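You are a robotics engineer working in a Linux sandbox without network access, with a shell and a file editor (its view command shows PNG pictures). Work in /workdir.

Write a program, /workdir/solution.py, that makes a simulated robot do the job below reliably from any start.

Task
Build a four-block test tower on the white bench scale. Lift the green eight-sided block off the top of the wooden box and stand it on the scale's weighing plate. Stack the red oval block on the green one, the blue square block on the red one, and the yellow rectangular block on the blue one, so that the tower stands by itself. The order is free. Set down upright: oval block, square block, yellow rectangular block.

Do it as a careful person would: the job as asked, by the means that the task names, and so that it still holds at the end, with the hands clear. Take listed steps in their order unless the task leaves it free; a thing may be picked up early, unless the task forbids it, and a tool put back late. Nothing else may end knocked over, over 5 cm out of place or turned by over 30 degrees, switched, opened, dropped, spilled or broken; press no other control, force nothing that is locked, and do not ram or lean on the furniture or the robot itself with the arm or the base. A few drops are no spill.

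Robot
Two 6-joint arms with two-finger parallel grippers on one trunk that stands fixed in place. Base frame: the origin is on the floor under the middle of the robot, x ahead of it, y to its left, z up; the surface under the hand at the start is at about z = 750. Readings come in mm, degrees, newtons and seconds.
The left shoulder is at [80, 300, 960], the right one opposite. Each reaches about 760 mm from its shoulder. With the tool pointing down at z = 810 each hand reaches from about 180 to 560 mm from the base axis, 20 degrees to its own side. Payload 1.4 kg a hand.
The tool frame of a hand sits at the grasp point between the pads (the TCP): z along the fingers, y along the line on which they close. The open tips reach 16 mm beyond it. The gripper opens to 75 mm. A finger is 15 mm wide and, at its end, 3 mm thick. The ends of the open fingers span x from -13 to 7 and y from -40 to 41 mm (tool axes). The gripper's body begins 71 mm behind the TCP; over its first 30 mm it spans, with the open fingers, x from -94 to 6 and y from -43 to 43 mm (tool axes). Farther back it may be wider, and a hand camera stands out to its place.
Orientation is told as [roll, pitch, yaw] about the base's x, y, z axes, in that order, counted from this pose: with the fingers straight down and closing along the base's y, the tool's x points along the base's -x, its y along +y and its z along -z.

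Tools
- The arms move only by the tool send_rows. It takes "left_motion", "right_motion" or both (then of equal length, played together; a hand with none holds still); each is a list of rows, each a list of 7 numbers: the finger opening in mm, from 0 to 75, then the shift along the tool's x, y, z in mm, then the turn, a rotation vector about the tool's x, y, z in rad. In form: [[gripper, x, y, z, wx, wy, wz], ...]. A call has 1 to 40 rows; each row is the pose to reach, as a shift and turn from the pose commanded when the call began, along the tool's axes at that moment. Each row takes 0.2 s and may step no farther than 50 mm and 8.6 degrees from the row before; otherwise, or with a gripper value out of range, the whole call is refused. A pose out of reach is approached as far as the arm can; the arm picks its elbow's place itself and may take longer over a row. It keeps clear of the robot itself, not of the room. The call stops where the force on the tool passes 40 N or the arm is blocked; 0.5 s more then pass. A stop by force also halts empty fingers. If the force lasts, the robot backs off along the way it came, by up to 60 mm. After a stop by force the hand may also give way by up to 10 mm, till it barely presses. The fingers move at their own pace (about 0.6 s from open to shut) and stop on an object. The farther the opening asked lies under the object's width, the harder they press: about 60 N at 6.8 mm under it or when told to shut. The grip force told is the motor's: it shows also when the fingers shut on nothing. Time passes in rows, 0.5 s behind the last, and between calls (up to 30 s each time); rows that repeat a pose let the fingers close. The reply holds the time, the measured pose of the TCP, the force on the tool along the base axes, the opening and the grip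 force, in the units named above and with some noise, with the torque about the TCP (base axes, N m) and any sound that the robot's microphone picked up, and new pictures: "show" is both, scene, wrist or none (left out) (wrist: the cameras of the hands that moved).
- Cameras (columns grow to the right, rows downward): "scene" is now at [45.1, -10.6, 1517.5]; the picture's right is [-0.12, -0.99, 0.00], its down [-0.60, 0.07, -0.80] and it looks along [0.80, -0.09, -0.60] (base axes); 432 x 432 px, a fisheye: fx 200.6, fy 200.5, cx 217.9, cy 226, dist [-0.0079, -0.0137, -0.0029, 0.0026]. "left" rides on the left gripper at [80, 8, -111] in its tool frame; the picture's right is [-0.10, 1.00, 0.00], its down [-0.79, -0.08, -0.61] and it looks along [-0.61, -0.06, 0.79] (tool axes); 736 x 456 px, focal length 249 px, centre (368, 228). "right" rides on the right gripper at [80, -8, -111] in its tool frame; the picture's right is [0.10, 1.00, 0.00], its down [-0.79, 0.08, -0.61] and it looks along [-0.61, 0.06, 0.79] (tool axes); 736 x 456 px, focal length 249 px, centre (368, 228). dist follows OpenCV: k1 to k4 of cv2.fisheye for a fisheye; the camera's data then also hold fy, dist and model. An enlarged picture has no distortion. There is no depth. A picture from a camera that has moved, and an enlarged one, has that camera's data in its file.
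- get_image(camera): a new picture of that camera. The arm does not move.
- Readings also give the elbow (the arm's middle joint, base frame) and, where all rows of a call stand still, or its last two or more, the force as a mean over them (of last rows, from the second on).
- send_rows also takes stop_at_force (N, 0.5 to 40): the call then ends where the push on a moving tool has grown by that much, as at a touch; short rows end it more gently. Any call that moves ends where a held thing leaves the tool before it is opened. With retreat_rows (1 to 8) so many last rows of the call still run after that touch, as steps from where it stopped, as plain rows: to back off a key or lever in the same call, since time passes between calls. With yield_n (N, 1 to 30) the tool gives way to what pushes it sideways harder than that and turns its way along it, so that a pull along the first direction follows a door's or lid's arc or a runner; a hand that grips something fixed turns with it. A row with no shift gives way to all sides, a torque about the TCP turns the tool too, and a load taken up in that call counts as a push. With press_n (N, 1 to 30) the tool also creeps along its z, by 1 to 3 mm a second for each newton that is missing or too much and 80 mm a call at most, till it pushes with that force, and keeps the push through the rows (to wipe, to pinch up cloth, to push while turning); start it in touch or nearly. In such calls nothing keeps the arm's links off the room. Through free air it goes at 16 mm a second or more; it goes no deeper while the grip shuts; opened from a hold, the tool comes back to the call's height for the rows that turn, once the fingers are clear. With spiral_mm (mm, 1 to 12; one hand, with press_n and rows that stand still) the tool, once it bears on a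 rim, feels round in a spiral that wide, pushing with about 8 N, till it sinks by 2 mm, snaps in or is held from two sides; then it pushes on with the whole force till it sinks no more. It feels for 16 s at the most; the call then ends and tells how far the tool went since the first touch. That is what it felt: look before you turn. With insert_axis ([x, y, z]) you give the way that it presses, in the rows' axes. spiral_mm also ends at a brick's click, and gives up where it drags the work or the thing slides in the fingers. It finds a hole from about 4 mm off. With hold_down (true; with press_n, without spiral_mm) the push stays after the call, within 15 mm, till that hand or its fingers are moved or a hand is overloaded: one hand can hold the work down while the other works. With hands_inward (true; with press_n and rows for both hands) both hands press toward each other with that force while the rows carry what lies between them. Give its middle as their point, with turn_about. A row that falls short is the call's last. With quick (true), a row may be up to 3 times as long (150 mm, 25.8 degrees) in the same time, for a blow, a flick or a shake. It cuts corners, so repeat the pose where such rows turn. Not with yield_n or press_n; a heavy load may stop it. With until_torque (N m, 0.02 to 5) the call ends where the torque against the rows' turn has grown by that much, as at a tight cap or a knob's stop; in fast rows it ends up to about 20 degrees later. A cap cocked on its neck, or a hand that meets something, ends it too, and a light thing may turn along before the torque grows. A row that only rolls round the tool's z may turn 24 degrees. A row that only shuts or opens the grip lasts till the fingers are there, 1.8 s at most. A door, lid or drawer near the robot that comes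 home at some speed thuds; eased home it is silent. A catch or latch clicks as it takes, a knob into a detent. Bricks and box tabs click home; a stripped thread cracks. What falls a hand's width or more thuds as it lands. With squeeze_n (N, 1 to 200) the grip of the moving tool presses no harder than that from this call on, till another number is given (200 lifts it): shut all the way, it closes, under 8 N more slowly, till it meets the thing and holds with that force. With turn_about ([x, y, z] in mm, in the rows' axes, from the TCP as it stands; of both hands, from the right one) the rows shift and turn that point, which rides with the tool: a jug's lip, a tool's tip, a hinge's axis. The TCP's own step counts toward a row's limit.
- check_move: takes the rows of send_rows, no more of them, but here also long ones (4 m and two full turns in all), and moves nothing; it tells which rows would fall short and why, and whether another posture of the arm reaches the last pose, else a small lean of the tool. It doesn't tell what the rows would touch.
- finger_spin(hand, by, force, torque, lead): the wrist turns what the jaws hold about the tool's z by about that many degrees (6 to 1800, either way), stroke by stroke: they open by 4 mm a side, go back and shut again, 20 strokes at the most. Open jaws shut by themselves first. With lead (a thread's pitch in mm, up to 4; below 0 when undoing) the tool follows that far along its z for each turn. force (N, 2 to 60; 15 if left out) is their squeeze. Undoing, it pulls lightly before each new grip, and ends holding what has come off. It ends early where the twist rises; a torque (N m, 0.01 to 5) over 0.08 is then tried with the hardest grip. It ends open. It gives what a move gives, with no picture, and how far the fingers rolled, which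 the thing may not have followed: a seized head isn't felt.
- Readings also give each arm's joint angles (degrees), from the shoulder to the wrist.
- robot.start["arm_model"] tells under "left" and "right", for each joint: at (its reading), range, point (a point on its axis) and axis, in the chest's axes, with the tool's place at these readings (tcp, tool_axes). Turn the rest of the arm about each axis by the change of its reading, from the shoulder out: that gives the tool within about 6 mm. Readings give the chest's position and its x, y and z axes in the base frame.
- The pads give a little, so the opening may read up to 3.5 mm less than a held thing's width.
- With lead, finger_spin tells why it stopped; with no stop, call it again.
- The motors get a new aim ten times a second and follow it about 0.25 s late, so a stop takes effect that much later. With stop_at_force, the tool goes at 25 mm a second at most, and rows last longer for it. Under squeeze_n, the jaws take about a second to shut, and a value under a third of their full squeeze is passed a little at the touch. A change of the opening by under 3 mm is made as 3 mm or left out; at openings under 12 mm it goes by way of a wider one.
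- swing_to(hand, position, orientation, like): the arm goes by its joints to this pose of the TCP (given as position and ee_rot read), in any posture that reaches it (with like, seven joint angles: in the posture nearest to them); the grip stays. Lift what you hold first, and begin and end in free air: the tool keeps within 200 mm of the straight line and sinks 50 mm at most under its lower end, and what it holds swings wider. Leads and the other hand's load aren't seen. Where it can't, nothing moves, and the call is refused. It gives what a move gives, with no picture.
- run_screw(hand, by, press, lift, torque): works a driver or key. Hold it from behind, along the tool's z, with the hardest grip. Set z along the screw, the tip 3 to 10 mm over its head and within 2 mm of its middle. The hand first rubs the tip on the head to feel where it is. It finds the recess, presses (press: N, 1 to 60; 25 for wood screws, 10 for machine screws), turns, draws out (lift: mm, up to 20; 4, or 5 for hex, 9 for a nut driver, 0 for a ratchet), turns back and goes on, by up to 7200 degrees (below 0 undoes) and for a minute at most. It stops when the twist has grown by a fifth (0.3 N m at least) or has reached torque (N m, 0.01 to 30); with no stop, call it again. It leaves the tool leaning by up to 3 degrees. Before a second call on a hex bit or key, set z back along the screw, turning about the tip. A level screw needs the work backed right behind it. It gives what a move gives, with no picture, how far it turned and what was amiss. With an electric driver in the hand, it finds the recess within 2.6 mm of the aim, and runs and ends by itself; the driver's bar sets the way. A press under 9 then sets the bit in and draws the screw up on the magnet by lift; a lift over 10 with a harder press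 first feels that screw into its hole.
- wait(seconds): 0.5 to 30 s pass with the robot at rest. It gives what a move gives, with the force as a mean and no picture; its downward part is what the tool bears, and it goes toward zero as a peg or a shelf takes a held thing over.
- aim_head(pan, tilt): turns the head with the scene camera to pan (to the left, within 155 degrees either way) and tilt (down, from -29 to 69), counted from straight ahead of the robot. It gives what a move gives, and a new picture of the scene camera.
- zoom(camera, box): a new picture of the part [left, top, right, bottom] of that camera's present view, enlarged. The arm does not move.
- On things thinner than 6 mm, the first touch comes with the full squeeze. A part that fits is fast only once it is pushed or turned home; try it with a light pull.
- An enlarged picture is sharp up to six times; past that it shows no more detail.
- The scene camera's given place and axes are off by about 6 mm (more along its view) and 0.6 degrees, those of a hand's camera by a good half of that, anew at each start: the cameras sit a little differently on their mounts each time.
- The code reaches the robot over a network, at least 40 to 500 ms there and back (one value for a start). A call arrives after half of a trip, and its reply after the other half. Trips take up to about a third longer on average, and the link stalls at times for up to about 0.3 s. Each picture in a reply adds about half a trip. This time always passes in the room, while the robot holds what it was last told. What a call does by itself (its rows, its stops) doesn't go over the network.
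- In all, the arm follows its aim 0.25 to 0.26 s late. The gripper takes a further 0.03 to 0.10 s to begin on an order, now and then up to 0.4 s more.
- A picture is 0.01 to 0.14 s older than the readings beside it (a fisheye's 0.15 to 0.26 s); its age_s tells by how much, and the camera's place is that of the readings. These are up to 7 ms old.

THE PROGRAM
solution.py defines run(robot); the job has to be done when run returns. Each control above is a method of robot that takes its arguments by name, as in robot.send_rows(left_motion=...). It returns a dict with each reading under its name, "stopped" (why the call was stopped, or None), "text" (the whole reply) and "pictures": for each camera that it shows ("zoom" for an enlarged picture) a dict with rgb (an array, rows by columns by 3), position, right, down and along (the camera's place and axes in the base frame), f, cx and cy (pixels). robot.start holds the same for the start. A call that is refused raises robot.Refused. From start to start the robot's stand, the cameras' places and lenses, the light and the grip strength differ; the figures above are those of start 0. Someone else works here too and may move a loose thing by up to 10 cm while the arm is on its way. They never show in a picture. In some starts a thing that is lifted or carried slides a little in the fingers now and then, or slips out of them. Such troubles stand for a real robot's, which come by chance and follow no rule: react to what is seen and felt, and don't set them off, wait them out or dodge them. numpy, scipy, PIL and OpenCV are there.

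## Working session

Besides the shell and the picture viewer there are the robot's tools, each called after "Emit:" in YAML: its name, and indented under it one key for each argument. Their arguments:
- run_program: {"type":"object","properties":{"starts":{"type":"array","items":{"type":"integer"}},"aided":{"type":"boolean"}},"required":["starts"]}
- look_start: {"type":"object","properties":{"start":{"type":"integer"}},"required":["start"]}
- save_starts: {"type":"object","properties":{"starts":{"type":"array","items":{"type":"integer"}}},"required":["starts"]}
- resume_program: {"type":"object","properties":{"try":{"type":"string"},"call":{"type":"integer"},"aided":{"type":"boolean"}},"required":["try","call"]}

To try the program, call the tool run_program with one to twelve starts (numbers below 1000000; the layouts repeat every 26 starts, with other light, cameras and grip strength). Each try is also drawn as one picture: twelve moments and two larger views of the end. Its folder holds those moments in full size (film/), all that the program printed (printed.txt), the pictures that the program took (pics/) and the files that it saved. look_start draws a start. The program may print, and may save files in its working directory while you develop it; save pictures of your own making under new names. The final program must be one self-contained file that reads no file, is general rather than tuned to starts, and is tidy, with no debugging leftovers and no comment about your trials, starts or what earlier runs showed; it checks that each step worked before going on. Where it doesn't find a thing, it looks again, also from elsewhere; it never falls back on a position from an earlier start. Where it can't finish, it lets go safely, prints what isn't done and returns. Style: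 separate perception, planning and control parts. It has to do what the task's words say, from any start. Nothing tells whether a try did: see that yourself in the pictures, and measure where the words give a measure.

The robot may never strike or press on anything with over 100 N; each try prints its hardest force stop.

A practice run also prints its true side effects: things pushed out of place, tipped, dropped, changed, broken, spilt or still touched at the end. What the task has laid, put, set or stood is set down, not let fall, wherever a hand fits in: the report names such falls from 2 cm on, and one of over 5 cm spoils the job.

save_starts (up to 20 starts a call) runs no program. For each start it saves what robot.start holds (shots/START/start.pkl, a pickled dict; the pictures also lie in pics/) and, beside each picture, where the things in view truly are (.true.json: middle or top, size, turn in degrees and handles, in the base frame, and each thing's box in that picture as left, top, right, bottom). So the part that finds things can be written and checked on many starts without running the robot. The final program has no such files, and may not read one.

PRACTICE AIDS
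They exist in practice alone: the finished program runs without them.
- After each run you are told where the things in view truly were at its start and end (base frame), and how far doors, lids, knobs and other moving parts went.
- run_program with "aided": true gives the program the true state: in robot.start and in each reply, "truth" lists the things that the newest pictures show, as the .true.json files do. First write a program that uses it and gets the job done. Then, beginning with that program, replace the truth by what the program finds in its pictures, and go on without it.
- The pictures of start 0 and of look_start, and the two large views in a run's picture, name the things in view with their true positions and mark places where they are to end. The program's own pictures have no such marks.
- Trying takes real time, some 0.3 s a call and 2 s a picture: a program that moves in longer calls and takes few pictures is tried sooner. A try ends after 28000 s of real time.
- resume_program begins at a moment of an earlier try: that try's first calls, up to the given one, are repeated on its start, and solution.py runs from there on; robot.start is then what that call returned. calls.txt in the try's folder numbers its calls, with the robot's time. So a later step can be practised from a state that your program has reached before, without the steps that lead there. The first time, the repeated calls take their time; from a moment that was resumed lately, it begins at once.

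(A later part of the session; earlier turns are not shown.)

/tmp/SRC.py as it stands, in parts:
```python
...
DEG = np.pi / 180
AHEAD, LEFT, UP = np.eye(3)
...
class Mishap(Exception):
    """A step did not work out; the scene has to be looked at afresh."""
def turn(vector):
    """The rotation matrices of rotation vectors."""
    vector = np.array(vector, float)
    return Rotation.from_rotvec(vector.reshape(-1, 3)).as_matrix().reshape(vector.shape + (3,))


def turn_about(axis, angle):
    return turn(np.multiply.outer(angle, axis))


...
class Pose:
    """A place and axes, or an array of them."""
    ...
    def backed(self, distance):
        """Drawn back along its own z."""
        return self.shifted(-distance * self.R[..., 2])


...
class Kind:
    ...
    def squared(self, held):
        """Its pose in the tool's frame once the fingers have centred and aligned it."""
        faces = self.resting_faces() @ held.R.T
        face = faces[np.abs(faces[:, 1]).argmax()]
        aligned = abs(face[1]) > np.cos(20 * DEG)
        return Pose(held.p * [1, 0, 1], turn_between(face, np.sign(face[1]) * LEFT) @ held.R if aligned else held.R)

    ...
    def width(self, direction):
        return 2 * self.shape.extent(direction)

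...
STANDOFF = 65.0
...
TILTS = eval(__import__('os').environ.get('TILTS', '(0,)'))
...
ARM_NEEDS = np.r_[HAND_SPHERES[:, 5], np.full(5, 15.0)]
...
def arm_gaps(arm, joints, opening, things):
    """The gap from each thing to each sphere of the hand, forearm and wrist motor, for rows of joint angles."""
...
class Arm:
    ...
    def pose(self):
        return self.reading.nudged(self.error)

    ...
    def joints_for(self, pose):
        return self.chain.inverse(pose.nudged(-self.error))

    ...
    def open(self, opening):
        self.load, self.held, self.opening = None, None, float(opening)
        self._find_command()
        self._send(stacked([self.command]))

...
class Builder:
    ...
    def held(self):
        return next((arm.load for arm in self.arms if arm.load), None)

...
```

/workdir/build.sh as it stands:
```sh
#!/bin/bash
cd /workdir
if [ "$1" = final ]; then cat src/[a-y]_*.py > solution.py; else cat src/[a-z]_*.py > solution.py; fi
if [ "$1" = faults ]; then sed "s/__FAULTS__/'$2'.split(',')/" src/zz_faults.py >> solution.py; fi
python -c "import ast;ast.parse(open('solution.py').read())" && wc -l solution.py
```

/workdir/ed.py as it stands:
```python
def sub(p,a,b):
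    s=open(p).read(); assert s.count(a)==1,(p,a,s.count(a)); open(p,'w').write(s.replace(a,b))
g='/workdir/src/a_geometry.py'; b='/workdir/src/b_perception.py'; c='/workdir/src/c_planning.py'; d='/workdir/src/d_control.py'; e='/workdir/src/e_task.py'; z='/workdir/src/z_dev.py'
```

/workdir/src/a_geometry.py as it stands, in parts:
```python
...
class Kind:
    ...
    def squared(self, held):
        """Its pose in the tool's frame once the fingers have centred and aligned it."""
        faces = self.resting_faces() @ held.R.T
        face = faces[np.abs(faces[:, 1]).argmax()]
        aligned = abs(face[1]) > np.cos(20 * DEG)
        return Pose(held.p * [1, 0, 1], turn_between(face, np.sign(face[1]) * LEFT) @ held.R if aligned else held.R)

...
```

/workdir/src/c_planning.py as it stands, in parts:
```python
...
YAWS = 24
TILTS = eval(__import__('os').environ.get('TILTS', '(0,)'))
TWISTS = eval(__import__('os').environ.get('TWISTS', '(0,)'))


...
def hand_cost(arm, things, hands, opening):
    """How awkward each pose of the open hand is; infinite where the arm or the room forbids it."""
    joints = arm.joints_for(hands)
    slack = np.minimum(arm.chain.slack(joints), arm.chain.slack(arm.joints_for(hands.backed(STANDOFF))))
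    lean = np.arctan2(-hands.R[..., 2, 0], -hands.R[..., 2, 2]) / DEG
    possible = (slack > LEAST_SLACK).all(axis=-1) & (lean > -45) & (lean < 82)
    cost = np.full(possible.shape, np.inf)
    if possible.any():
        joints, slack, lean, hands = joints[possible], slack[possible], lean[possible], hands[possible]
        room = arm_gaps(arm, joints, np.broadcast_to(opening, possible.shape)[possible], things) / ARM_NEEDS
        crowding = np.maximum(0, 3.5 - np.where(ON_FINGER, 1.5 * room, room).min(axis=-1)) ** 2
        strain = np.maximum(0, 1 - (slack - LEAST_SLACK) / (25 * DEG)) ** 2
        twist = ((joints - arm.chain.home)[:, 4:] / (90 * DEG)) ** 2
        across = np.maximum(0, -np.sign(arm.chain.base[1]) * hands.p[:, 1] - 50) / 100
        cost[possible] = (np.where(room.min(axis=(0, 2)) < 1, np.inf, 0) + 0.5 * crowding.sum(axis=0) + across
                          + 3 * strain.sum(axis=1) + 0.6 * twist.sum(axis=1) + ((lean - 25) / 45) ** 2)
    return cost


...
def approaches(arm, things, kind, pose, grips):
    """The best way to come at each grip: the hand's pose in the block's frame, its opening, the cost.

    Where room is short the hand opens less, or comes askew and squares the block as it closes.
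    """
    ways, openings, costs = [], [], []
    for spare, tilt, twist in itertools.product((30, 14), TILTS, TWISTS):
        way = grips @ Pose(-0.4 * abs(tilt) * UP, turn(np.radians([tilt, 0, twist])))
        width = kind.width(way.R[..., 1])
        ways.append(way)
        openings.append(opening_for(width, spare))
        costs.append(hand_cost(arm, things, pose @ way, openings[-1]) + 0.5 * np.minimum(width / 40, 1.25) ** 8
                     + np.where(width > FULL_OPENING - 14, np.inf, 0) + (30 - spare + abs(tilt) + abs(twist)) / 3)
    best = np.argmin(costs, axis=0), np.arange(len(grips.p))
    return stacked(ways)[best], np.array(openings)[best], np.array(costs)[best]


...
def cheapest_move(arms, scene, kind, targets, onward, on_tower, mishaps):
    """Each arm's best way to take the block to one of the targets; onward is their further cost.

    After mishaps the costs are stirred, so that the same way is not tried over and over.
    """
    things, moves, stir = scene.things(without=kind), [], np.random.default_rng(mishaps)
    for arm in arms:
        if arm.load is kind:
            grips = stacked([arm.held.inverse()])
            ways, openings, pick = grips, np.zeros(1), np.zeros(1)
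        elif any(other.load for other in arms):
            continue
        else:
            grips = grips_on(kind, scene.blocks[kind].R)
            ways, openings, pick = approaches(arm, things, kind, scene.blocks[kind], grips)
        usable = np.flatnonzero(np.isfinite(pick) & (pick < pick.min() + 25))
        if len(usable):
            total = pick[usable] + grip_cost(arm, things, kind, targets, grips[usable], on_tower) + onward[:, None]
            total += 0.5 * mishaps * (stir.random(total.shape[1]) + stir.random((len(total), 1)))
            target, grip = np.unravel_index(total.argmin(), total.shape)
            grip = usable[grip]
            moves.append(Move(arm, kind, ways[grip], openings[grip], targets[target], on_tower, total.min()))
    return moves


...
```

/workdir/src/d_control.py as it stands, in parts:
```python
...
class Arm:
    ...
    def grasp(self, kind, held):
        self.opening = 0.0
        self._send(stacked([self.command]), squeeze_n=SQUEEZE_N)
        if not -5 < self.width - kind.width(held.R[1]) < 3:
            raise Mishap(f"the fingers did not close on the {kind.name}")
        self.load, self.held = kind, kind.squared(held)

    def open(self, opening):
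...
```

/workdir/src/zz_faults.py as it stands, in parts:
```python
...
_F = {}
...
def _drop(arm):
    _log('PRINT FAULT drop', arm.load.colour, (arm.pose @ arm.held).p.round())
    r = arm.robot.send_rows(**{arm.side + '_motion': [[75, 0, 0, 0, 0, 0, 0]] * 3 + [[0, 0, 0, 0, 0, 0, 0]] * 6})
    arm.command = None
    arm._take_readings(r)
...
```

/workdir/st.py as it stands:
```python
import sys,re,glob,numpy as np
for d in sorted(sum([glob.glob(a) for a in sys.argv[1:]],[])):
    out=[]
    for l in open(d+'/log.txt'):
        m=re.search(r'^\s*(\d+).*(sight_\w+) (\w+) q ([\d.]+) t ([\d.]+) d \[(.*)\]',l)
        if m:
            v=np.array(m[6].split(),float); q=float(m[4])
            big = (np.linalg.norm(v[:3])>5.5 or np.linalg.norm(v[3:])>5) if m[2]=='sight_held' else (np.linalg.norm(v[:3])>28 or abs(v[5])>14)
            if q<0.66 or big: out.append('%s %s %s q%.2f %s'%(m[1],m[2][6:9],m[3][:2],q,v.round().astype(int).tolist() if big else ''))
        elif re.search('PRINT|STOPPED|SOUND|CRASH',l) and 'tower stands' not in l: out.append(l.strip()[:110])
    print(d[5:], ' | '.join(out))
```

View /workdir/o.png

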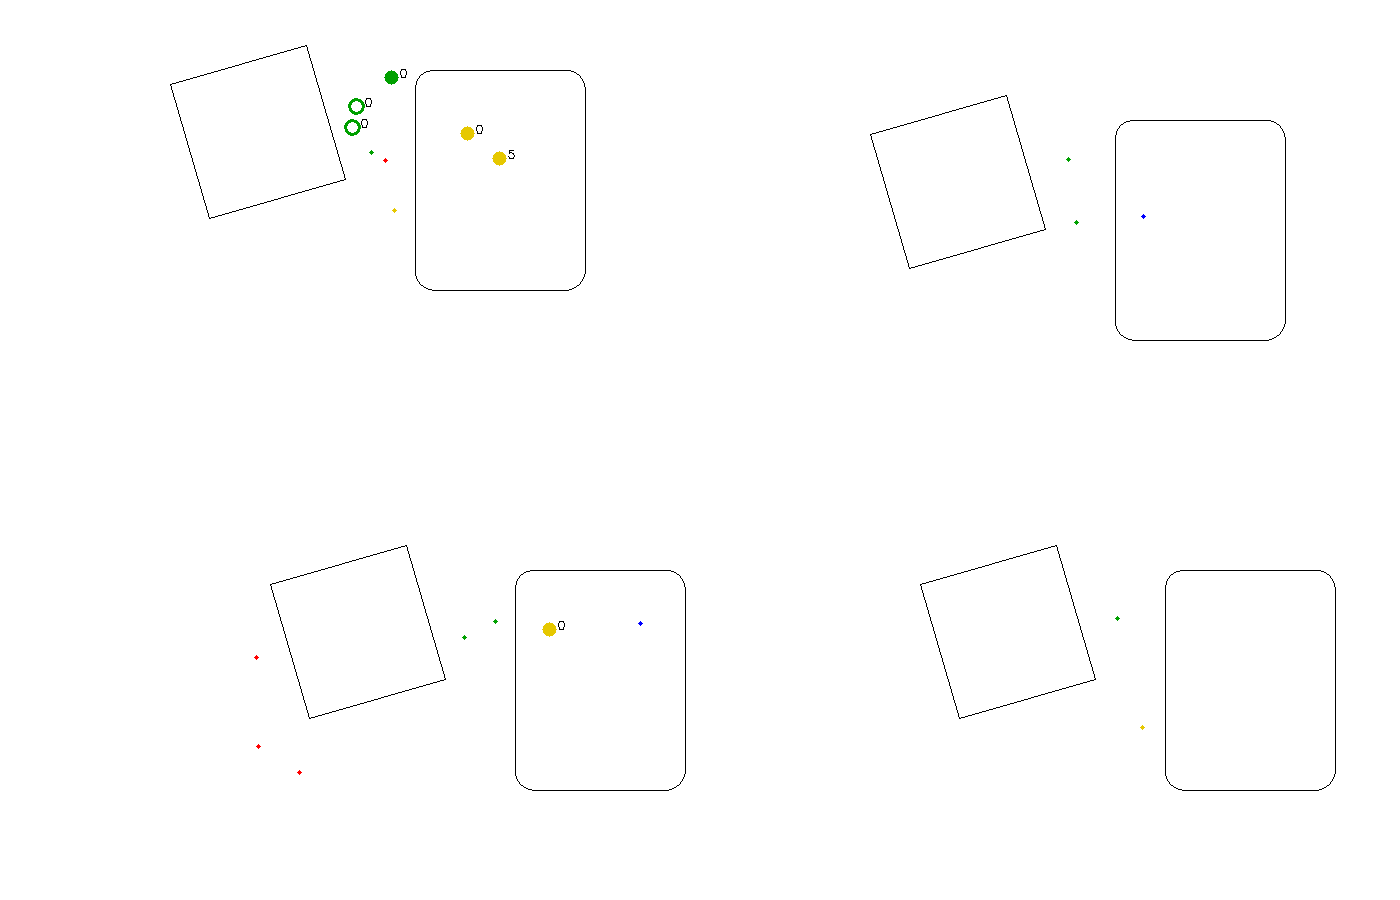

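```bash
cd /workdir && cat > e7.py <<'EOF'
from ed import *
sub(c,'''TILTS = eval(__import__('os').environ.get('TILTS', '(0,)'))
TWISTS = eval(__import__('os').environ.get('TWISTS', '(0,)'))
''','''TILTS_DEGREES = (0, -14, 14, -28, 28)
''')
sub(c,'''    Where room is short the hand opens less, or comes askew and squares the block as it closes.
''','''    Where room is short the hand opens less, or tilts sideways and squares the block as it closes.
''')
sub(c,'''    for spare, tilt, twist in itertools.product((30, 14), TILTS, TWISTS):
        way = grips @ Pose(-0.4 * abs(tilt) * UP, turn(np.radians([tilt, 0, twist])))
''','''    for spare, tilt in itertools.product((30, 14), TILTS_DEGREES):
        way = grips @ Pose(-0.4 * abs(tilt) * UP, turn_about(AHEAD, tilt * DEG))
''')
sub(c,'''(30 - spare + abs(tilt) + abs(twist)) / 3)''','''(30 - spare + abs(tilt)) / 3)''')
sub(c,'''    joints = arm.joints_for(hands)
    slack = np.minimum(arm.chain.slack(joints), arm.chain.slack(arm.joints_for(hands.backed(STANDOFF))))
''','''    joints, before = arm.joints_for(hands), arm.joints_for(hands.backed(STANDOFF))
    slack = np.minimum(arm.chain.slack(joints), arm.chain.slack(before))
''')
sub(c,'''        room = arm_gaps(arm, joints, np.broadcast_to(opening, possible.shape)[possible], things) / ARM_NEEDS
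''','''        opening = np.broadcast_to(opening, possible.shape)[possible]
        room = np.minimum(*(arm_gaps(arm, rows, opening, things) for rows in (joints, before[possible]))) / ARM_NEEDS
''')
sub(g,'''abs(face[1]) > np.cos(20 * DEG)''','''abs(face[1]) > np.cos(35 * DEG)''')
sub(d,'''        if not -5 < self.width - kind.width(held.R[1]) < 3:
            raise Mishap(f"the fingers did not close on the {kind.name}")
        self.load, self.held = kind, kind.squared(held)
''','''        square = kind.squared(held)
        if not kind.width(square.R[1]) - 5 < self.width < kind.width(held.R[1]) + 3:
            raise Mishap(f"the fingers did not close on the {kind.name}")
        self.load = kind
        self.held = min(square, held, key=lambda pose: abs(kind.width(pose.R[1]) - self.width - 1))
''')
s=open('/workdir/src/zz_faults.py').read()
s+='''if 'tilt' in _FAULTS:
    _appr = approaches
    def approaches(arm, things, kind, pose, grips):
        global TILTS_DEGREES
        TILTS_DEGREES = [(-28, 28), (-14, 14), (-28, 28)][_F['plans'] % 3] if _F['plans'] < 10 else (0,)
        return _appr(arm, things, kind, pose, grips)
'''
open('/workdir/src/zz_faults.py','w').write(s)
EOF
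python e7.py; python t11.py
```

```text
0  green right T 1.3 [590.  43. 917.] hd   45 lean  50 -> [ 585. -155.  792.] hd   60 lean  50 w 33 | 0 vias gap 48 1 vias gap 44 0 vias gap 40 0.1s
0    red  left r 4.1 [546. 250. 776.] hd   -0 lean  30 -> [457.  73. 776.] hd   30 lean  30 w 31 | 0 vias gap 45 2 vias gap 37 1 vias gap 33 3.4s
0    red right T 0.4 [457.  73. 776.] hd   30 lean  30 -> [ 585. -151.  834.] hd   15 lean  30 w 31 | 0 vias gap 45 1 vias gap 37 0 vias gap 33 0.1s
0   blue right r 5.9 [426.  10. 774.] hd    0 lean  20 -> [ 499. -329.  774.] hd   75 lean  20 w 28 | 0 vias gap 59 2 vias gap 42 0 vias gap 45 4.3s
0   blue right T 2.7 [ 499. -330.  776.] hd -105 lean -25 -> [ 577. -153.  873.] hd   15 lean  65 w 28 | 0 vias gap 58 1 vias gap 42 0 vias gap 44 0.1s
0 yellow  left r 3.8 [447. 200. 776.] hd   -0 lean  25 -> [457.  74. 776.] hd   15 lean  25 w 24 | 0 vias gap 49 1 vias gap 39 0 vias gap 34 3.6s
0 yellow right T 0.4 [457.  74. 776.] hd   15 lean  30 -> [ 585. -151.  914.] hd   15 lean  30 w 24 | 0 vias gap 48 1 vias gap 43 0 vias gap 35 0.1s
1  green right T 0.6 [541.  44. 918.] hd   45 lean  40 -> [ 534. -151.  793.] hd   15 lean  40 w 33 | 0 vias gap 47 1 vias gap 44 0 vias gap 36 0.1s
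1    red  left r 3.8 [497. 250. 776.] hd   -0 lean  25 -> [397.  99. 776.] hd   15 lean  25 w 31 | 0 vias gap 47 2 vias gap 38 0 vias gap 33 4.3s
1    red right T 0.7 [397.  99. 776.] hd   15 lean  25 -> [ 535. -151.  834.] hd   15 lean  25 w 31 | 0 vias gap 47 2 vias gap 44 0 vias gap 34 0.1s
1   blue right r 6.1 [376.  10. 774.] hd    0 lean  20 -> [ 499. -329.  774.] hd   75 lean  20 w 28 | 0 vias gap 59 2 vias gap 42 0 vias gap 45 5.6s
1   blue right T 2.8 [ 499. -330.  776.] hd -105 lean -25 -> [ 530. -158.  873.] hd   45 lean  65 w 28 | 0 vias gap 58 1 vias gap 42 0 vias gap 45 0.1s
1 yellow right T 2.8 [400. 196. 775.] hd   90 lean  40 -> [ 534. -151.  913.] hd   15 lean  40 w 38 | 1 vias gap 34 2 vias gap 28 0 vias gap 35 0.1s
2  green right T 0.3 [541. -56. 919.] hd   45 lean  35 -> [ 534. -250.  794.] hd   -0 lean  35 w 33 | 0 vias gap 49 1 vias gap 44 0 vias gap 38 0.1s
2    red  left r 3.2 [497. 150. 776.] hd   -0 lean  25 -> [397.  -1. 776.] hd   15 lean  25 w 31 | 0 vias gap 47 2 vias gap 38 1 vias gap 34 3.5s
2    red right T 0.2 [397.  -1. 776.] hd   15 lean  25 -> [ 535. -250.  834.] hd   -0 lean  25 w 31 | 0 vias gap 47 2 vias gap 44 0 vias gap 34 0.1s
2   blue right r 6.5 [374. -90. 774.] hd    0 lean  30 -> [395.   3. 774.] hd  -30 lean  30 w 28 | 0 vias gap 54 1 vias gap 31 0 vias gap 42 3.8s
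2   blue right T 3.2 [394.   3. 776.] hd  150 lean -30 -> [ 528. -244.  875.] hd  -30 lean  60 w 28 | 0 vias gap 53 2 vias gap 32 1 vias gap 45 0.1s
2 yellow right T 0.7 [397. 100. 776.] hd   -0 lean  25 -> [ 535. -250.  914.] hd   -0 lean  25 w 24 | 1 vias gap 49 1 vias gap 39 1 vias gap 37 0.1s
3  green right T 0.4 [541.  -6. 919.] hd   45 lean  35 -> [ 534. -201.  794.] hd   15 lean  35 w 33 | 0 vias gap 48 1 vias gap 44 0 vias gap 39 0.1s
3    red  left r 3.1 [497. 200. 776.] hd   -0 lean  25 -> [397.  49. 776.] hd   15 lean  25 w 31 | 0 vias gap 47 2 vias gap 38 1 vias gap 34 3.7s
3    red right T 0.2 [397.  49. 776.] hd   15 lean  25 -> [ 535. -201.  834.] hd   15 lean  25 w 31 | 0 vias gap 47 2 vias gap 41 0 vias gap 34 0.2s
3   blue  left r 5.9 [374. -40. 774.] hd    0 lean  30 -> [395.  53. 774.] hd  -30 lean  30 w 28 | 0 vias gap 39 1 vias gap 31 1 vias gap 43 4.3s
3   blue right T 3.0 [394.  53. 776.] hd  150 lean -30 -> [ 527. -197.  875.] hd  -15 lean  60 w 28 | 0 vias gap 49 2 vias gap 32 1 vias gap 45 0.1s
3 yellow right T 1.5 [396. 150. 775.] hd   -0 lean  40 -> [ 534. -201.  913.] hd   15 lean  40 w 24 | 1 vias gap 45 2 vias gap 44 1 vias gap 36 0.1s
```

```bash
cd /workdir && ./build.sh faults tilt
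```

```text
1661 solution.py
```

Emit:
run_program:
  starts: [216,217,218,219]
  aided: true

```text
start 216: the program ran to its end; ended at 469 s after 274 calls; force stops 0; side effects: none; picture: runs/012_start216/film.png
truly, at the start (base frame, mm): octagon block middle [594.0, 47.0, 913.0], turned -90.0 degrees; bench scale pan top [588.0, -150.0, 768.0], turned -90.0 degrees; oval block middle [550.0, 250.0, 770.0], turned -90.0 degrees; square block middle [430.0, 10.0, 764.0], turned -90.0 degrees; rectangle block middle [450.0, 200.0, 770.0], turned -90.0 degrees; bench scale middle [570.0, -150.0, 759.0], turned -90.0 degrees; sliding lid middle [602.0, 151.0, 829.0], slid to -0.0 (shut 0.0, open 120.0); clover block middle [580.0, 88.0, 814.0], turned -4.0 degrees; hexagon block middle [575.0, 92.0, 776.0], turned -70.0 degrees; shape sorter box middle [618.0, 92.0, 821.0], turned -74.0 degrees; diamond block middle [587.0, 39.0, 819.0], turned -40.0 degrees; round peg middle [535.0, -590.0, 784.0], turned -90.0 degrees; mobile phone middle [727.0, -395.0, 754.0], turned -94.0 degrees; square peg middle [535.0, -640.0, 784.0], turned -90.0 degrees; sorting tray middle [500.0, -650.0, 762.0], turned -90.0 degrees; hexagonal peg middle [535.0, -690.0, 784.0], turned -90.0 degrees
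truly, at the end (base frame, mm): octagon block middle [590.0, -153.0, 788.0], turned -74.0 degrees; bench scale pan top [588.0, -150.0, 768.0], turned -90.0 degrees; oval block middle [594.0, -155.0, 828.0], turned -80.0 degrees; square block middle [595.0, -154.0, 868.0], turned 107.0 degrees; rectangle block middle [597.0, -153.0, 908.0], turned -73.0 degrees; bench scale tare button middle [484.0, -205.0, 769.0], slid to -0.0 (shut 0.0, open 2.0); square peg middle [535.0, -640.0, 784.0], turned -90.0 degrees; sorting tray middle [500.0, -650.0, 762.0], turned -90.0 degrees; hexagonal peg middle [535.0, -690.0, 784.0], turned -90.0 degrees; bench scale middle [570.0, -150.0, 759.0], turned -90.0 degrees; sliding lid middle [602.0, 151.0, 829.0], slid to -0.0 (shut 0.0, open 120.0); clover block middle [580.0, 88.0, 814.0], turned -4.0 degrees; hexagon block middle [575.0, 92.0, 776.0], turned -70.0 degrees; mobile phone middle [727.0, -395.0, 754.0], turned -94.0 degrees
truly, parts that move: sliding lid slides from 0 (shut) to 120 (open) mm: -0 at the start, -0 to -0 on the way, -0 at the end; bench scale tare button slides from 0 (shut) to 2 (open) mm: -0 at the start, -0 to -0 on the way, -0 at the end
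The tower stands: green, red, blue and yellow on the scale.

start 217: the program ran to its end; ended at 563 s after 300 calls; force stops 0; side effects: none; picture: runs/012_start217/film.png
truly, at the start (base frame, mm): octagon block middle [544.0, 47.0, 913.0], turned -90.0 degrees; bench scale pan top [538.0, -150.0, 768.0], turned -90.0 degrees; oval block middle [500.0, 250.0, 770.0], turned -90.0 degrees; square block middle [380.0, 10.0, 764.0], turned -90.0 degrees; rectangle block middle [400.0, 200.0, 770.0], turned -90.0 degrees; bench scale tare button middle [434.0, -205.0, 769.0], slid to -0.0 (shut 0.0, open 2.0); sliding lid middle [552.0, 151.0, 829.0], slid to -0.0 (shut 0.0, open 120.0); bench scale middle [520.0, -150.0, 759.0], turned -90.0 degrees; clover block middle [530.0, 88.0, 814.0], turned -4.0 degrees; hexagon block middle [525.0, 92.0, 776.0], turned -70.0 degrees; shape sorter box middle [568.0, 92.0, 821.0], turned -74.0 degrees; diamond block middle [537.0, 39.0, 819.0], turned -40.0 degrees; round peg middle [485.0, -590.0, 784.0], turned -90.0 degrees; mobile phone middle [677.0, -395.0, 754.0], turned -94.0 degrees; square peg middle [485.0, -640.0, 784.0], turned -90.0 degrees; sorting tray middle [450.0, -650.0, 762.0], turned -90.0 degrees
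truly, at the end (base frame, mm): octagon block middle [542.0, -148.0, 788.0], turned -80.0 degrees; bench scale pan top [538.0, -150.0, 768.0], turned -90.0 degrees; oval block middle [542.0, -148.0, 828.0], turned -125.0 degrees; square block middle [542.0, -147.0, 868.0], turned 103.0 degrees; rectangle block middle [543.0, -147.0, 908.0], turned -166.0 degrees; bench scale tare button middle [434.0, -205.0, 769.0], slid to -0.0 (shut 0.0, open 2.0); square peg middle [485.0, -640.0, 784.0], turned -90.0 degrees; sorting tray middle [450.0, -650.0, 762.0], turned -90.0 degrees; hexagonal peg middle [485.0, -690.0, 784.0], turned -90.0 degrees; sliding lid middle [552.0, 151.0, 829.0], slid to -0.0 (shut 0.0, open 120.0); bench scale middle [520.0, -150.0, 759.0], turned -90.0 degrees; clover block middle [530.0, 88.0, 814.0], turned -4.0 degrees; mobile phone middle [677.0, -395.0, 754.0], turned -94.0 degrees; hexagon block middle [525.0, 92.0, 776.0], turned -70.0 degrees; shape sorter box middle [568.0, 92.0, 821.0], turned -74.0 degrees; diamond block middle [537.0, 39.0, 819.0], turned -40.0 degrees
truly, parts that move: bench scale tare button slides from 0 (shut) to 2 (open) mm: -0 at the start, -0 to -0 on the way, -0 at the end; sliding lid slides from 0 (shut) to 120 (open) mm: -0 at the start, -0 to -0 on the way, -0 at the end; controller turret turns from 0 (shut) to -50 (open) degrees: 0 at the start, 0 to 0 on the way, 0 at the end
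the fingers did not close on the blue square block
the fingers did not close on the blue square block
the fingers did not close on the blue square block
the red oval block is not where it was expected
The tower stands: green, red, blue and yellow on the scale.

start 218: the program ran to its end; ended at 512 s after 299 calls; force stops 0; side effects: none; picture: runs/012_start218/film.png
truly, at the start (base frame, mm): octagon block middle [544.0, -53.0, 913.0], turned -90.0 degrees; bench scale pan top [538.0, -250.0, 768.0], turned -90.0 degrees; oval block middle [500.0, 150.0, 770.0], turned -90.0 degrees; square block middle [380.0, -90.0, 764.0], turned -90.0 degrees; rectangle block middle [400.0, 100.0, 770.0], turned -90.0 degrees; bench scale tare button middle [434.0, -305.0, 769.0], slid to -0.0 (shut 0.0, open 2.0); bench scale middle [520.0, -250.0, 759.0], turned -90.0 degrees; diamond block middle [537.0, -61.0, 819.0], turned -40.0 degrees; sliding lid middle [552.0, 51.0, 829.0], slid to -0.0 (shut 0.0, open 120.0); network plug middle [672.0, 347.0, 776.0], turned -100.0 degrees; clover block middle [530.0, -12.0, 814.0], turned -4.0 degrees; star block middle [581.0, -47.0, 779.0], turned -59.0 degrees; shape sorter box middle [568.0, -8.0, 821.0], turned -74.0 degrees; hexagon block middle [525.0, -8.0, 776.0], turned -70.0 degrees; triangle block middle [618.0, -31.0, 779.0], turned -40.0 degrees; mobile phone middle [677.0, -495.0, 754.0], turned -94.0 degrees
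truly, at the end (base frame, mm): octagon block middle [539.0, -250.0, 788.0], turned -130.0 degrees; bench scale pan top [538.0, -250.0, 768.0], turned -90.0 degrees; oval block middle [537.0, -251.0, 828.0], turned -83.0 degrees; square block middle [538.0, -250.0, 868.0], turned 60.0 degrees; rectangle block middle [537.0, -250.0, 908.0], turned -88.0 degrees; bench scale tare button middle [434.0, -305.0, 769.0], slid to -0.0 (shut 0.0, open 2.0); bench scale middle [520.0, -250.0, 759.0], turned -90.0 degrees; round peg middle [485.0, -690.0, 784.0], turned -90.0 degrees; square peg middle [485.0, -740.0, 784.0], turned -90.0 degrees; sorting tray middle [450.0, -750.0, 762.0], turned -90.0 degrees; network plug middle [672.0, 347.0, 776.0], turned -100.0 degrees; mobile phone middle [677.0, -495.0, 754.0], turned -94.0 degrees; hexagonal peg middle [485.0, -790.0, 784.0], turned -90.0 degrees; diamond block middle [537.0, -61.0, 819.0], turned -40.0 degrees; sliding lid middle [552.0, 51.0, 829.0], slid to -0.0 (shut 0.0, open 120.0)
truly, parts that move: bench scale tare button slides from 0 (shut) to 2 (open) mm: -0 at the start, -0 to -0 on the way, -0 at the end; sliding lid slides from 0 (shut) to 120 (open) mm: -0 at the start, -0 to -0 on the way, -0 at the end
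the fingers did not close on the blue square block
the fingers did not close on the blue square block
the fingers did not close on the blue square block
the fingers did not close on the blue square block
The tower stands: green, red, blue and yellow on the scale.

start 219: the program ran to its end; ended at 510 s after 308 calls; force stops 0; side effects: none; picture: runs/012_start219/film.png
truly, at the start (base frame, mm): octagon block middle [544.0, -3.0, 913.0], turned -90.0 degrees; bench scale pan top [538.0, -200.0, 768.0], turned -90.0 degrees; oval block middle [500.0, 200.0, 770.0], turned -90.0 degrees; square block middle [380.0, -40.0, 764.0], turned -90.0 degrees; rectangle block middle [400.0, 150.0, 770.0], turned -90.0 degrees; bench scale tare button middle [434.0, -255.0, 769.0], slid to -0.0 (shut 0.0, open 2.0); bench scale middle [520.0, -200.0, 759.0], turned -90.0 degrees; sliding lid middle [552.0, 101.0, 829.0], slid to -0.0 (shut 0.0, open 120.0); clover block middle [530.0, 38.0, 814.0], turned -4.0 degrees; hexagon block middle [525.0, 42.0, 776.0], turned -70.0 degrees; diamond block middle [537.0, -11.0, 819.0], turned -40.0 degrees; shape sorter box middle [568.0, 42.0, 821.0], turned -74.0 degrees; mobile phone middle [677.0, -445.0, 754.0], turned -94.0 degrees; pentagon block middle [611.0, 48.0, 779.0], turned -54.0 degrees; round peg middle [485.0, -640.0, 784.0], turned -90.0 degrees; triangle block middle [618.0, 19.0, 779.0], turned -40.0 degrees
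truly, at the end (base frame, mm): octagon block middle [539.0, -201.0, 788.0], turned -122.0 degrees; bench scale pan top [538.0, -200.0, 768.0], turned -90.0 degrees; oval block middle [535.0, -203.0, 828.0], turned -74.0 degrees; square block middle [536.0, -202.0, 868.0], turned 59.0 degrees; rectangle block middle [534.0, -203.0, 908.0], turned -167.0 degrees; bench scale tare button middle [434.0, -255.0, 769.0], slid to -0.0 (shut 0.0, open 2.0); round peg middle [485.0, -640.0, 784.0], turned -90.0 degrees; bench scale middle [520.0, -200.0, 759.0], turned -90.0 degrees; square peg middle [485.0, -690.0, 784.0], turned -90.0 degrees; sorting tray middle [450.0, -700.0, 762.0], turned -90.0 degrees; hexagonal peg middle [485.0, -740.0, 784.0], turned -90.0 degrees; mobile phone middle [677.0, -445.0, 754.0], turned -94.0 degrees; sliding lid middle [552.0, 101.0, 829.0], slid to -0.0 (shut 0.0, open 120.0)
truly, parts that move: bench scale tare button slides from 0 (shut) to 2 (open) mm: -0 at the start, -0 to -0 on the way, -0 at the end; sliding lid slides from 0 (shut) to 120 (open) mm: -0 at the start, -0 to -0 on the way, -0 at the end
the fingers did not close on the blue square block
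the fingers did not close on the blue square block
the fingers did not close on the blue square block
the fingers did not close on the blue square block
The tower stands: green, red, blue and yellow on the scale.
```

```bash
cd /workdir && for s in 216 217 218; do grep -A3 "GRASP" runs/012_start$s/log.txt | grep "GRASP\|move r 14\|move l 14" | cut -c1-200 | sed 's/err \[.*//; s/off \[[^]]*\]//; s/F \[[^]]*\]//' | awk '/GRASP/{n=0} {if(n<2) printf "%s ", $0; n++; if(n==2) print ""}' | tr -s ' ' | cut -c1-260; echo; done; grep -B4 "not where" runs/012_start217/log.txt | cut -c1-200; python st.py 'runs/012*' | cut -c1-900
```

```text
 23 38.8 GRASP green w 32.8 N 47.8 held [ 1. 4.3 11.7] 24 40.7 move r 14.0 [594. 34. 952.] w 32.8 TRUE [593.0, 43.0, 945.0] y-100.0 t8 
 55 91.3 GRASP red w 30.2 N 50.5 held [ 0.4 8.4 17.6] 56 93.2 move l 14.0 [548. 247. 826.] w 30.2 TRUE [558.0, 240.0, 806.0] y-103.0 t17 
 85 144.1 GRASP red w 30.2 N 49.3 held [ 0.9 -9.9 15.9] 86 146.1 move r 14.0 [444. 110. 822.] w 30.2 TRUE [447.0, 131.0, 803.0] y-54.0 t19 
118 200.4 GRASP blue w 28.0 N 49.7 held [ 1.9 -3.4 18.1] 119 202.4 move r 14.0 [430. 4. 819.] w 28.0 TRUE [433.0, 15.0, 797.0] y-85.0 t90 
148 256.3 GRASP blue w 27.7 N 49.9 held [ 0.7 -11. 19.3] 149 258.2 move r 14.0 [ 474. -332. 823.] w 27.7 TRUE [481.0, -315.0, 797.0] y-20.0 t90 
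187 327.7 GRASP blue w 27.7 N 49.3 held [-1.3 10.2 15.3] 188 329.7 move r 14.0 [ 586. -177. 914.] w 27.7 TRUE [593.0, -170.0, 903.0] y103.0 t21 
223 382.8 GRASP yellow w 23.0 N 50.1 held [-2. 2.1 11.4] 224 384.8 move l 14.0 [445. 196. 813.] w 23.0 TRUE [448.0, 199.0, 804.0] y-96.0 t13 
254 437.1 GRASP yellow w 23.2 N 49.8 held [ 0.8 -7.1 16.8] 255 439.0 move r 14.0 [452. 47. 814.] w 23.2 TRUE [455.0, 63.0, 804.0] y-52.0 t20 

 22 42.9 GRASP green w 32.8 N 44.7 held [ 0.8 -4. 12.8] 23 45.0 move r 14.0 [541. 49. 950.] w 32.8 TRUE [542.0, 50.0, 944.0] y-80.0 t9 
 57 101.5 GRASP red w 30.4 N 41.5 held [ 1.5 7.6 16.8] 58 103.6 move l 14.0 [497. 257. 824.] w 30.4 TRUE [504.0, 241.0, 805.0] y-102.0 t14 
106 190.3 GRASP blue w 0.0 N 0.0 held [ 0.3 -8.1 19.1] 108 194.5 move r 14.0 [383. -14. 847.] w 74.8 
122 225.1 GRASP blue w 29.6 N 43.0 held [-1.9 -4.1 15.4] 123 227.2 move r 14.0 [382. 40. 813.] w 28.0 TRUE [379.0, 43.0, 794.0] y-84.0 t90 
154 286.7 GRASP blue w 0.0 N 41.1 held [ -1.3 -11. 21.5] 156 291.0 move r 14.0 [ 423. -333. 840.] w 75.2 
171 323.6 GRASP blue w 0.0 N 44.1 held [ -0.7 -10.5 19.4] 173 327.9 move r 14.0 [ 452. -338. 841.] w 75.2 
189 361.1 GRASP blue w 28.4 N 44.2 held [-0.4 -4.9 18. ] 190 363.1 move r 14.0 [ 515. -342. 817.] w 28.0 TRUE [520.0, -340.0, 798.0] y-22.0 t90 
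240 461.4 GRASP blue w 27.2 N 44.0 held [-2.3 -9.1 16. ] 241 463.5 move r 14.0 [416. 40. 818.] w 27.2 TRUE [416.0, 56.0, 807.0] y149.0 t19 
276 522.6 GRASP yellow w 37.2 N 44.2 held [-1.5 -0.2 6.1] 277 524.6 move r 14.0 [408. 200. 807.] w 37.2 TRUE [399.0, 199.0, 802.0] y-90.0 t0 

 22 35.1 GRASP green w 33.4 N 42.6 held [-0. 4.4 11.1] 23 36.9 move r 14.0 [532. -55. 955.] w 33.4 TRUE [547.0, -57.0, 949.0] y-93.0 t13 
 51 77.6 GRASP red w 31.0 N 42.2 held [ 0.4 6.4 16.1] 52 79.4 move l 14.0 [491. 153. 825.] w 31.0 TRUE [507.0, 141.0, 806.0] y-100.0 t17 
 79 124.9 GRASP red w 30.2 N 41.9 held [ 0.8 9.7 16.7] 80 126.7 move r 14.0 [374. -17. 820.] w 29.8 TRUE [398.0, -30.0, 806.0] y-101.0 t17 
112 176.2 GRASP blue w 27.6 N 42.2 held [ 0.6 1.6 17.3] 113 178.0 move l 14.0 [365. -85. 813.] w 27.6 TRUE [380.0, -92.0, 799.0] y-97.0 t90 
138 223.5 GRASP blue w 0.8 N 0.2 held [-1.6 9.7 19.2] 140 227.3 move r 14.0 [353. -9. 842.] w 75.0 
159 266.4 GRASP blue w 0.0 N 41.9 held [-0.6 9.5 19.6] 161 270.3 move r 14.0 [367. 14. 849.] w 74.3 
179 302.5 GRASP blue w 28.8 N 41.7 held [ 0.3 -4.6 17. ] 180 304.4 move l 14.0 [409. 50. 815.] w 28.2 TRUE [427.0, 46.0, 798.0] y-116.0 t90 
205 349.5 GRASP blue w 0.7 N 0.2 held [-0.2 9.1 20.3] 207 353.4 move r 14.0 [356. -50. 842.] w 74.5 
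221 384.9 GRASP blue w 0.2 N 0.1 held [-1.7 10.6 20.5] 223 388.7 move r 14.0 [375. -38. 843.] w 74.8 
238 420.9 GRASP blue w 27.6 N 42.8 held [-0.3 0.2 11.7] 239 422.8 move r 14.0 [429. -18. 805.] w 27.6 TRUE [440.0, -26.0, 796.0] y-136.0 t90 
271 475.8 GRASP yellow w 23.3 N 40.5 held [ 0.2 -1.5 7.7] 272 477.7 move r 14.0 [389. 106. 810.] w 23.3 TRUE [399.0, 103.0, 802.0] y-90.0 t1 

204 388.0    sight_resting red q 0.90 t 0.93 d [ 0.  -1.3  0.2 -0.2  0.4  0.4]
205 390.6   move r 4.0 [ 536. -157.  884.] off [ 3.6  2.4  5.7  0.3 -1.1  0.1] w 28.0 F [-4.8, -1.4, 1.3] TRUE [547.0, -145.0, 871.0] y125.0 t12
206 390.6    sight_held blue q 0.94 t 0.99 d [-0.1 -0.1  0.1  0.1 -0.1  0. ]
206 390.6    sight_resting red q 0.54 t 0.94 d [ 1.4  2.1  0.8  0.2  0.4 -0.4]
206 390.6 PRINT the red oval block is not where it was expected
012_start216 89 hel re q0.86 [3, 0, -7, -2, 5, 0] | 152 hel bl q0.65  | 152 hel bl q0.87 [10, 10, 6, 16, -17, 0] | 154 hel bl q0.77 [-6, -6, -4, -12, 11, 0] | 156 hel bl q0.81 [-2, -1, -4, -15, 15, 0] | 160 hel bl q0.85 [-1, -1, -4, -14, 14, 0] | 172 hel bl q0.59  | 172 hel bl q0.84 [0, 0, 2, 7, -7, 0]
012_start217 62 hel re q0.74 [6, -3, -11, 9, 8, 0] | 62 res gr q0.80 [-1, -27, 10, -4, 0, 2] | 66 hel re q0.75 [-4, 4, 4, -6, -8, 0] | 70 hel re q0.78 [-4, 3, 4, -6, -8, 0] | 73 hel re q0.85 [-4, 3, 4, -6, -7, 0] | 106 190.3 PRINT the fingers did not close on the blue square block | 154 286.7 PRINT the fingers did not close on the blue square block | 171 323.6 PRINT the fingers did not close on the blue square block | 193 hel bl q0.93 [3, 6, 1, 9, -9, 0] | 206 res re q0.54  | 206 390.6 PRINT the red oval block is not where it was expected
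012_start218 55 hel re q0.58  | 55 hel re q0.63 [0, 1, -7, 0, 4, 0] | 84 hel re q0.92 [10, 2, -7, 0, 6, 0] | 93 hel re q0.63  | 138 223.5 PRINT the fingers did not close on the blue square block | 159 266.4 PRINT the fingers did not close on the blue square block | 205 349.5 PRINT the fingers did not close on the blue square block | 221 384.9 PRINT the fingers did not close on the blue square block
012_start219 86 hel re q0.74 [0, 0, -7, 1, -2, 0] | 86 hel re q0.94 [9, 4, -13, -1, 7, 0] | 93 hel re q0.58  | 95 hel re q0.57  | 95 hel re q0.57 [9, 4, -5, -2, 7, 0] | 145 222.7 PRINT the fingers did not close on the blue square block | 168 267.9 PRINT the fingers did not close on the blue square block | 216 352.2 PRINT the fingers did not close on the blue square block | 232 388.8 PRINT the fingers did not close on the blue square block
```

```bash
cd /workdir && cat > e8.py <<'EOF'
from ed import *
sub(c,'''TILTS_DEGREES = (0, -14, 14, -28, 28)
''','')
sub(c,'''def approaches(arm, things, kind, pose, grips):''','''def approaches(arm, things, kind, pose, grips, may_tilt):''')
sub(c,'''    ways, openings, costs = [], [], []
    for spare, tilt in itertools.product((30, 14), TILTS_DEGREES):
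        way = grips @ Pose(-0.4 * abs(tilt) * UP, turn_about(AHEAD, tilt * DEG))
''','''    ways, openings, costs = [], [], []
    tilts_degrees = 0.7 * kind.width(pose.R[2]) * np.linspace(-1, 1, 5) if may_tilt else [0]
    for spare, tilt in itertools.product((30, 14), tilts_degrees):
        way = grips @ Pose(-0.35 * abs(tilt) * UP, turn_about(AHEAD, tilt * DEG))
''')
sub(c,'''scene.blocks[kind], grips)
''','''scene.blocks[kind], grips, not on_tower)
''')
s=open('/workdir/src/zz_faults.py').read()
s=s[:s.index("if 'tilt' in _FAULTS")]
open('/workdir/src/zz_faults.py','w').write(s)
EOF
python e8.py; export OMP_NUM_THREADS=1 OPENBLAS_NUM_THREADS=1;  timeout 575 python cov.py drop 200
```

```text
ok 0.970 flipped 0.000 steps [ 0 98 96] 333s
failed [60, 100, 148, 166, 180, 192]
```

View /workdir/o.png

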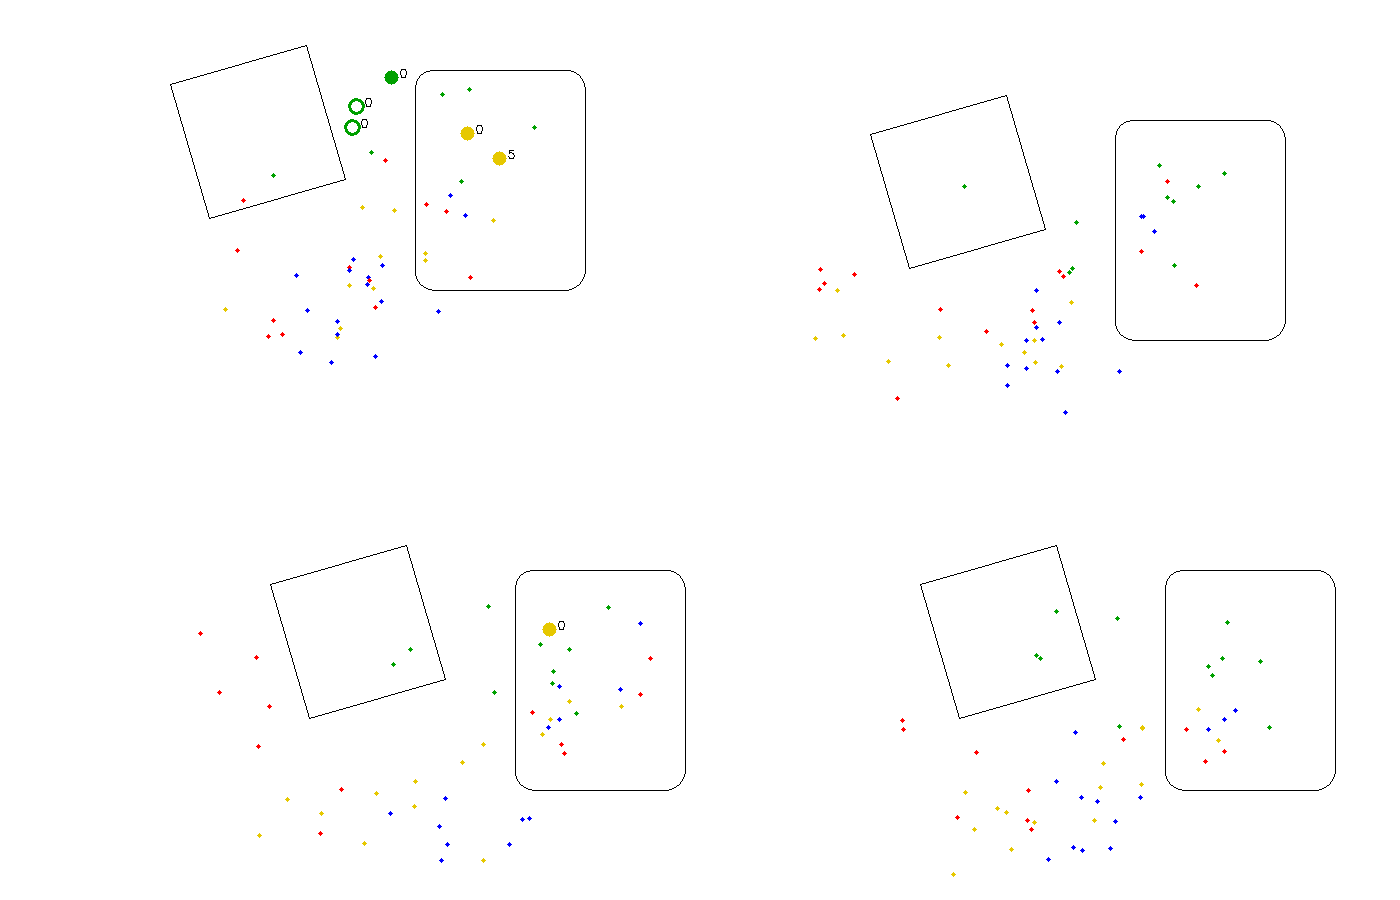

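```bash
cd /workdir && sed -i 's/\[\[75, 0, 0, 0, 0, 0, 0\]\] \* 3/[[75, 0, 0, 0, 0, 0, 0]] * 4/' src/zz_faults.py && ./build.sh faults carry,late
```

```text
1655 solution.py
```

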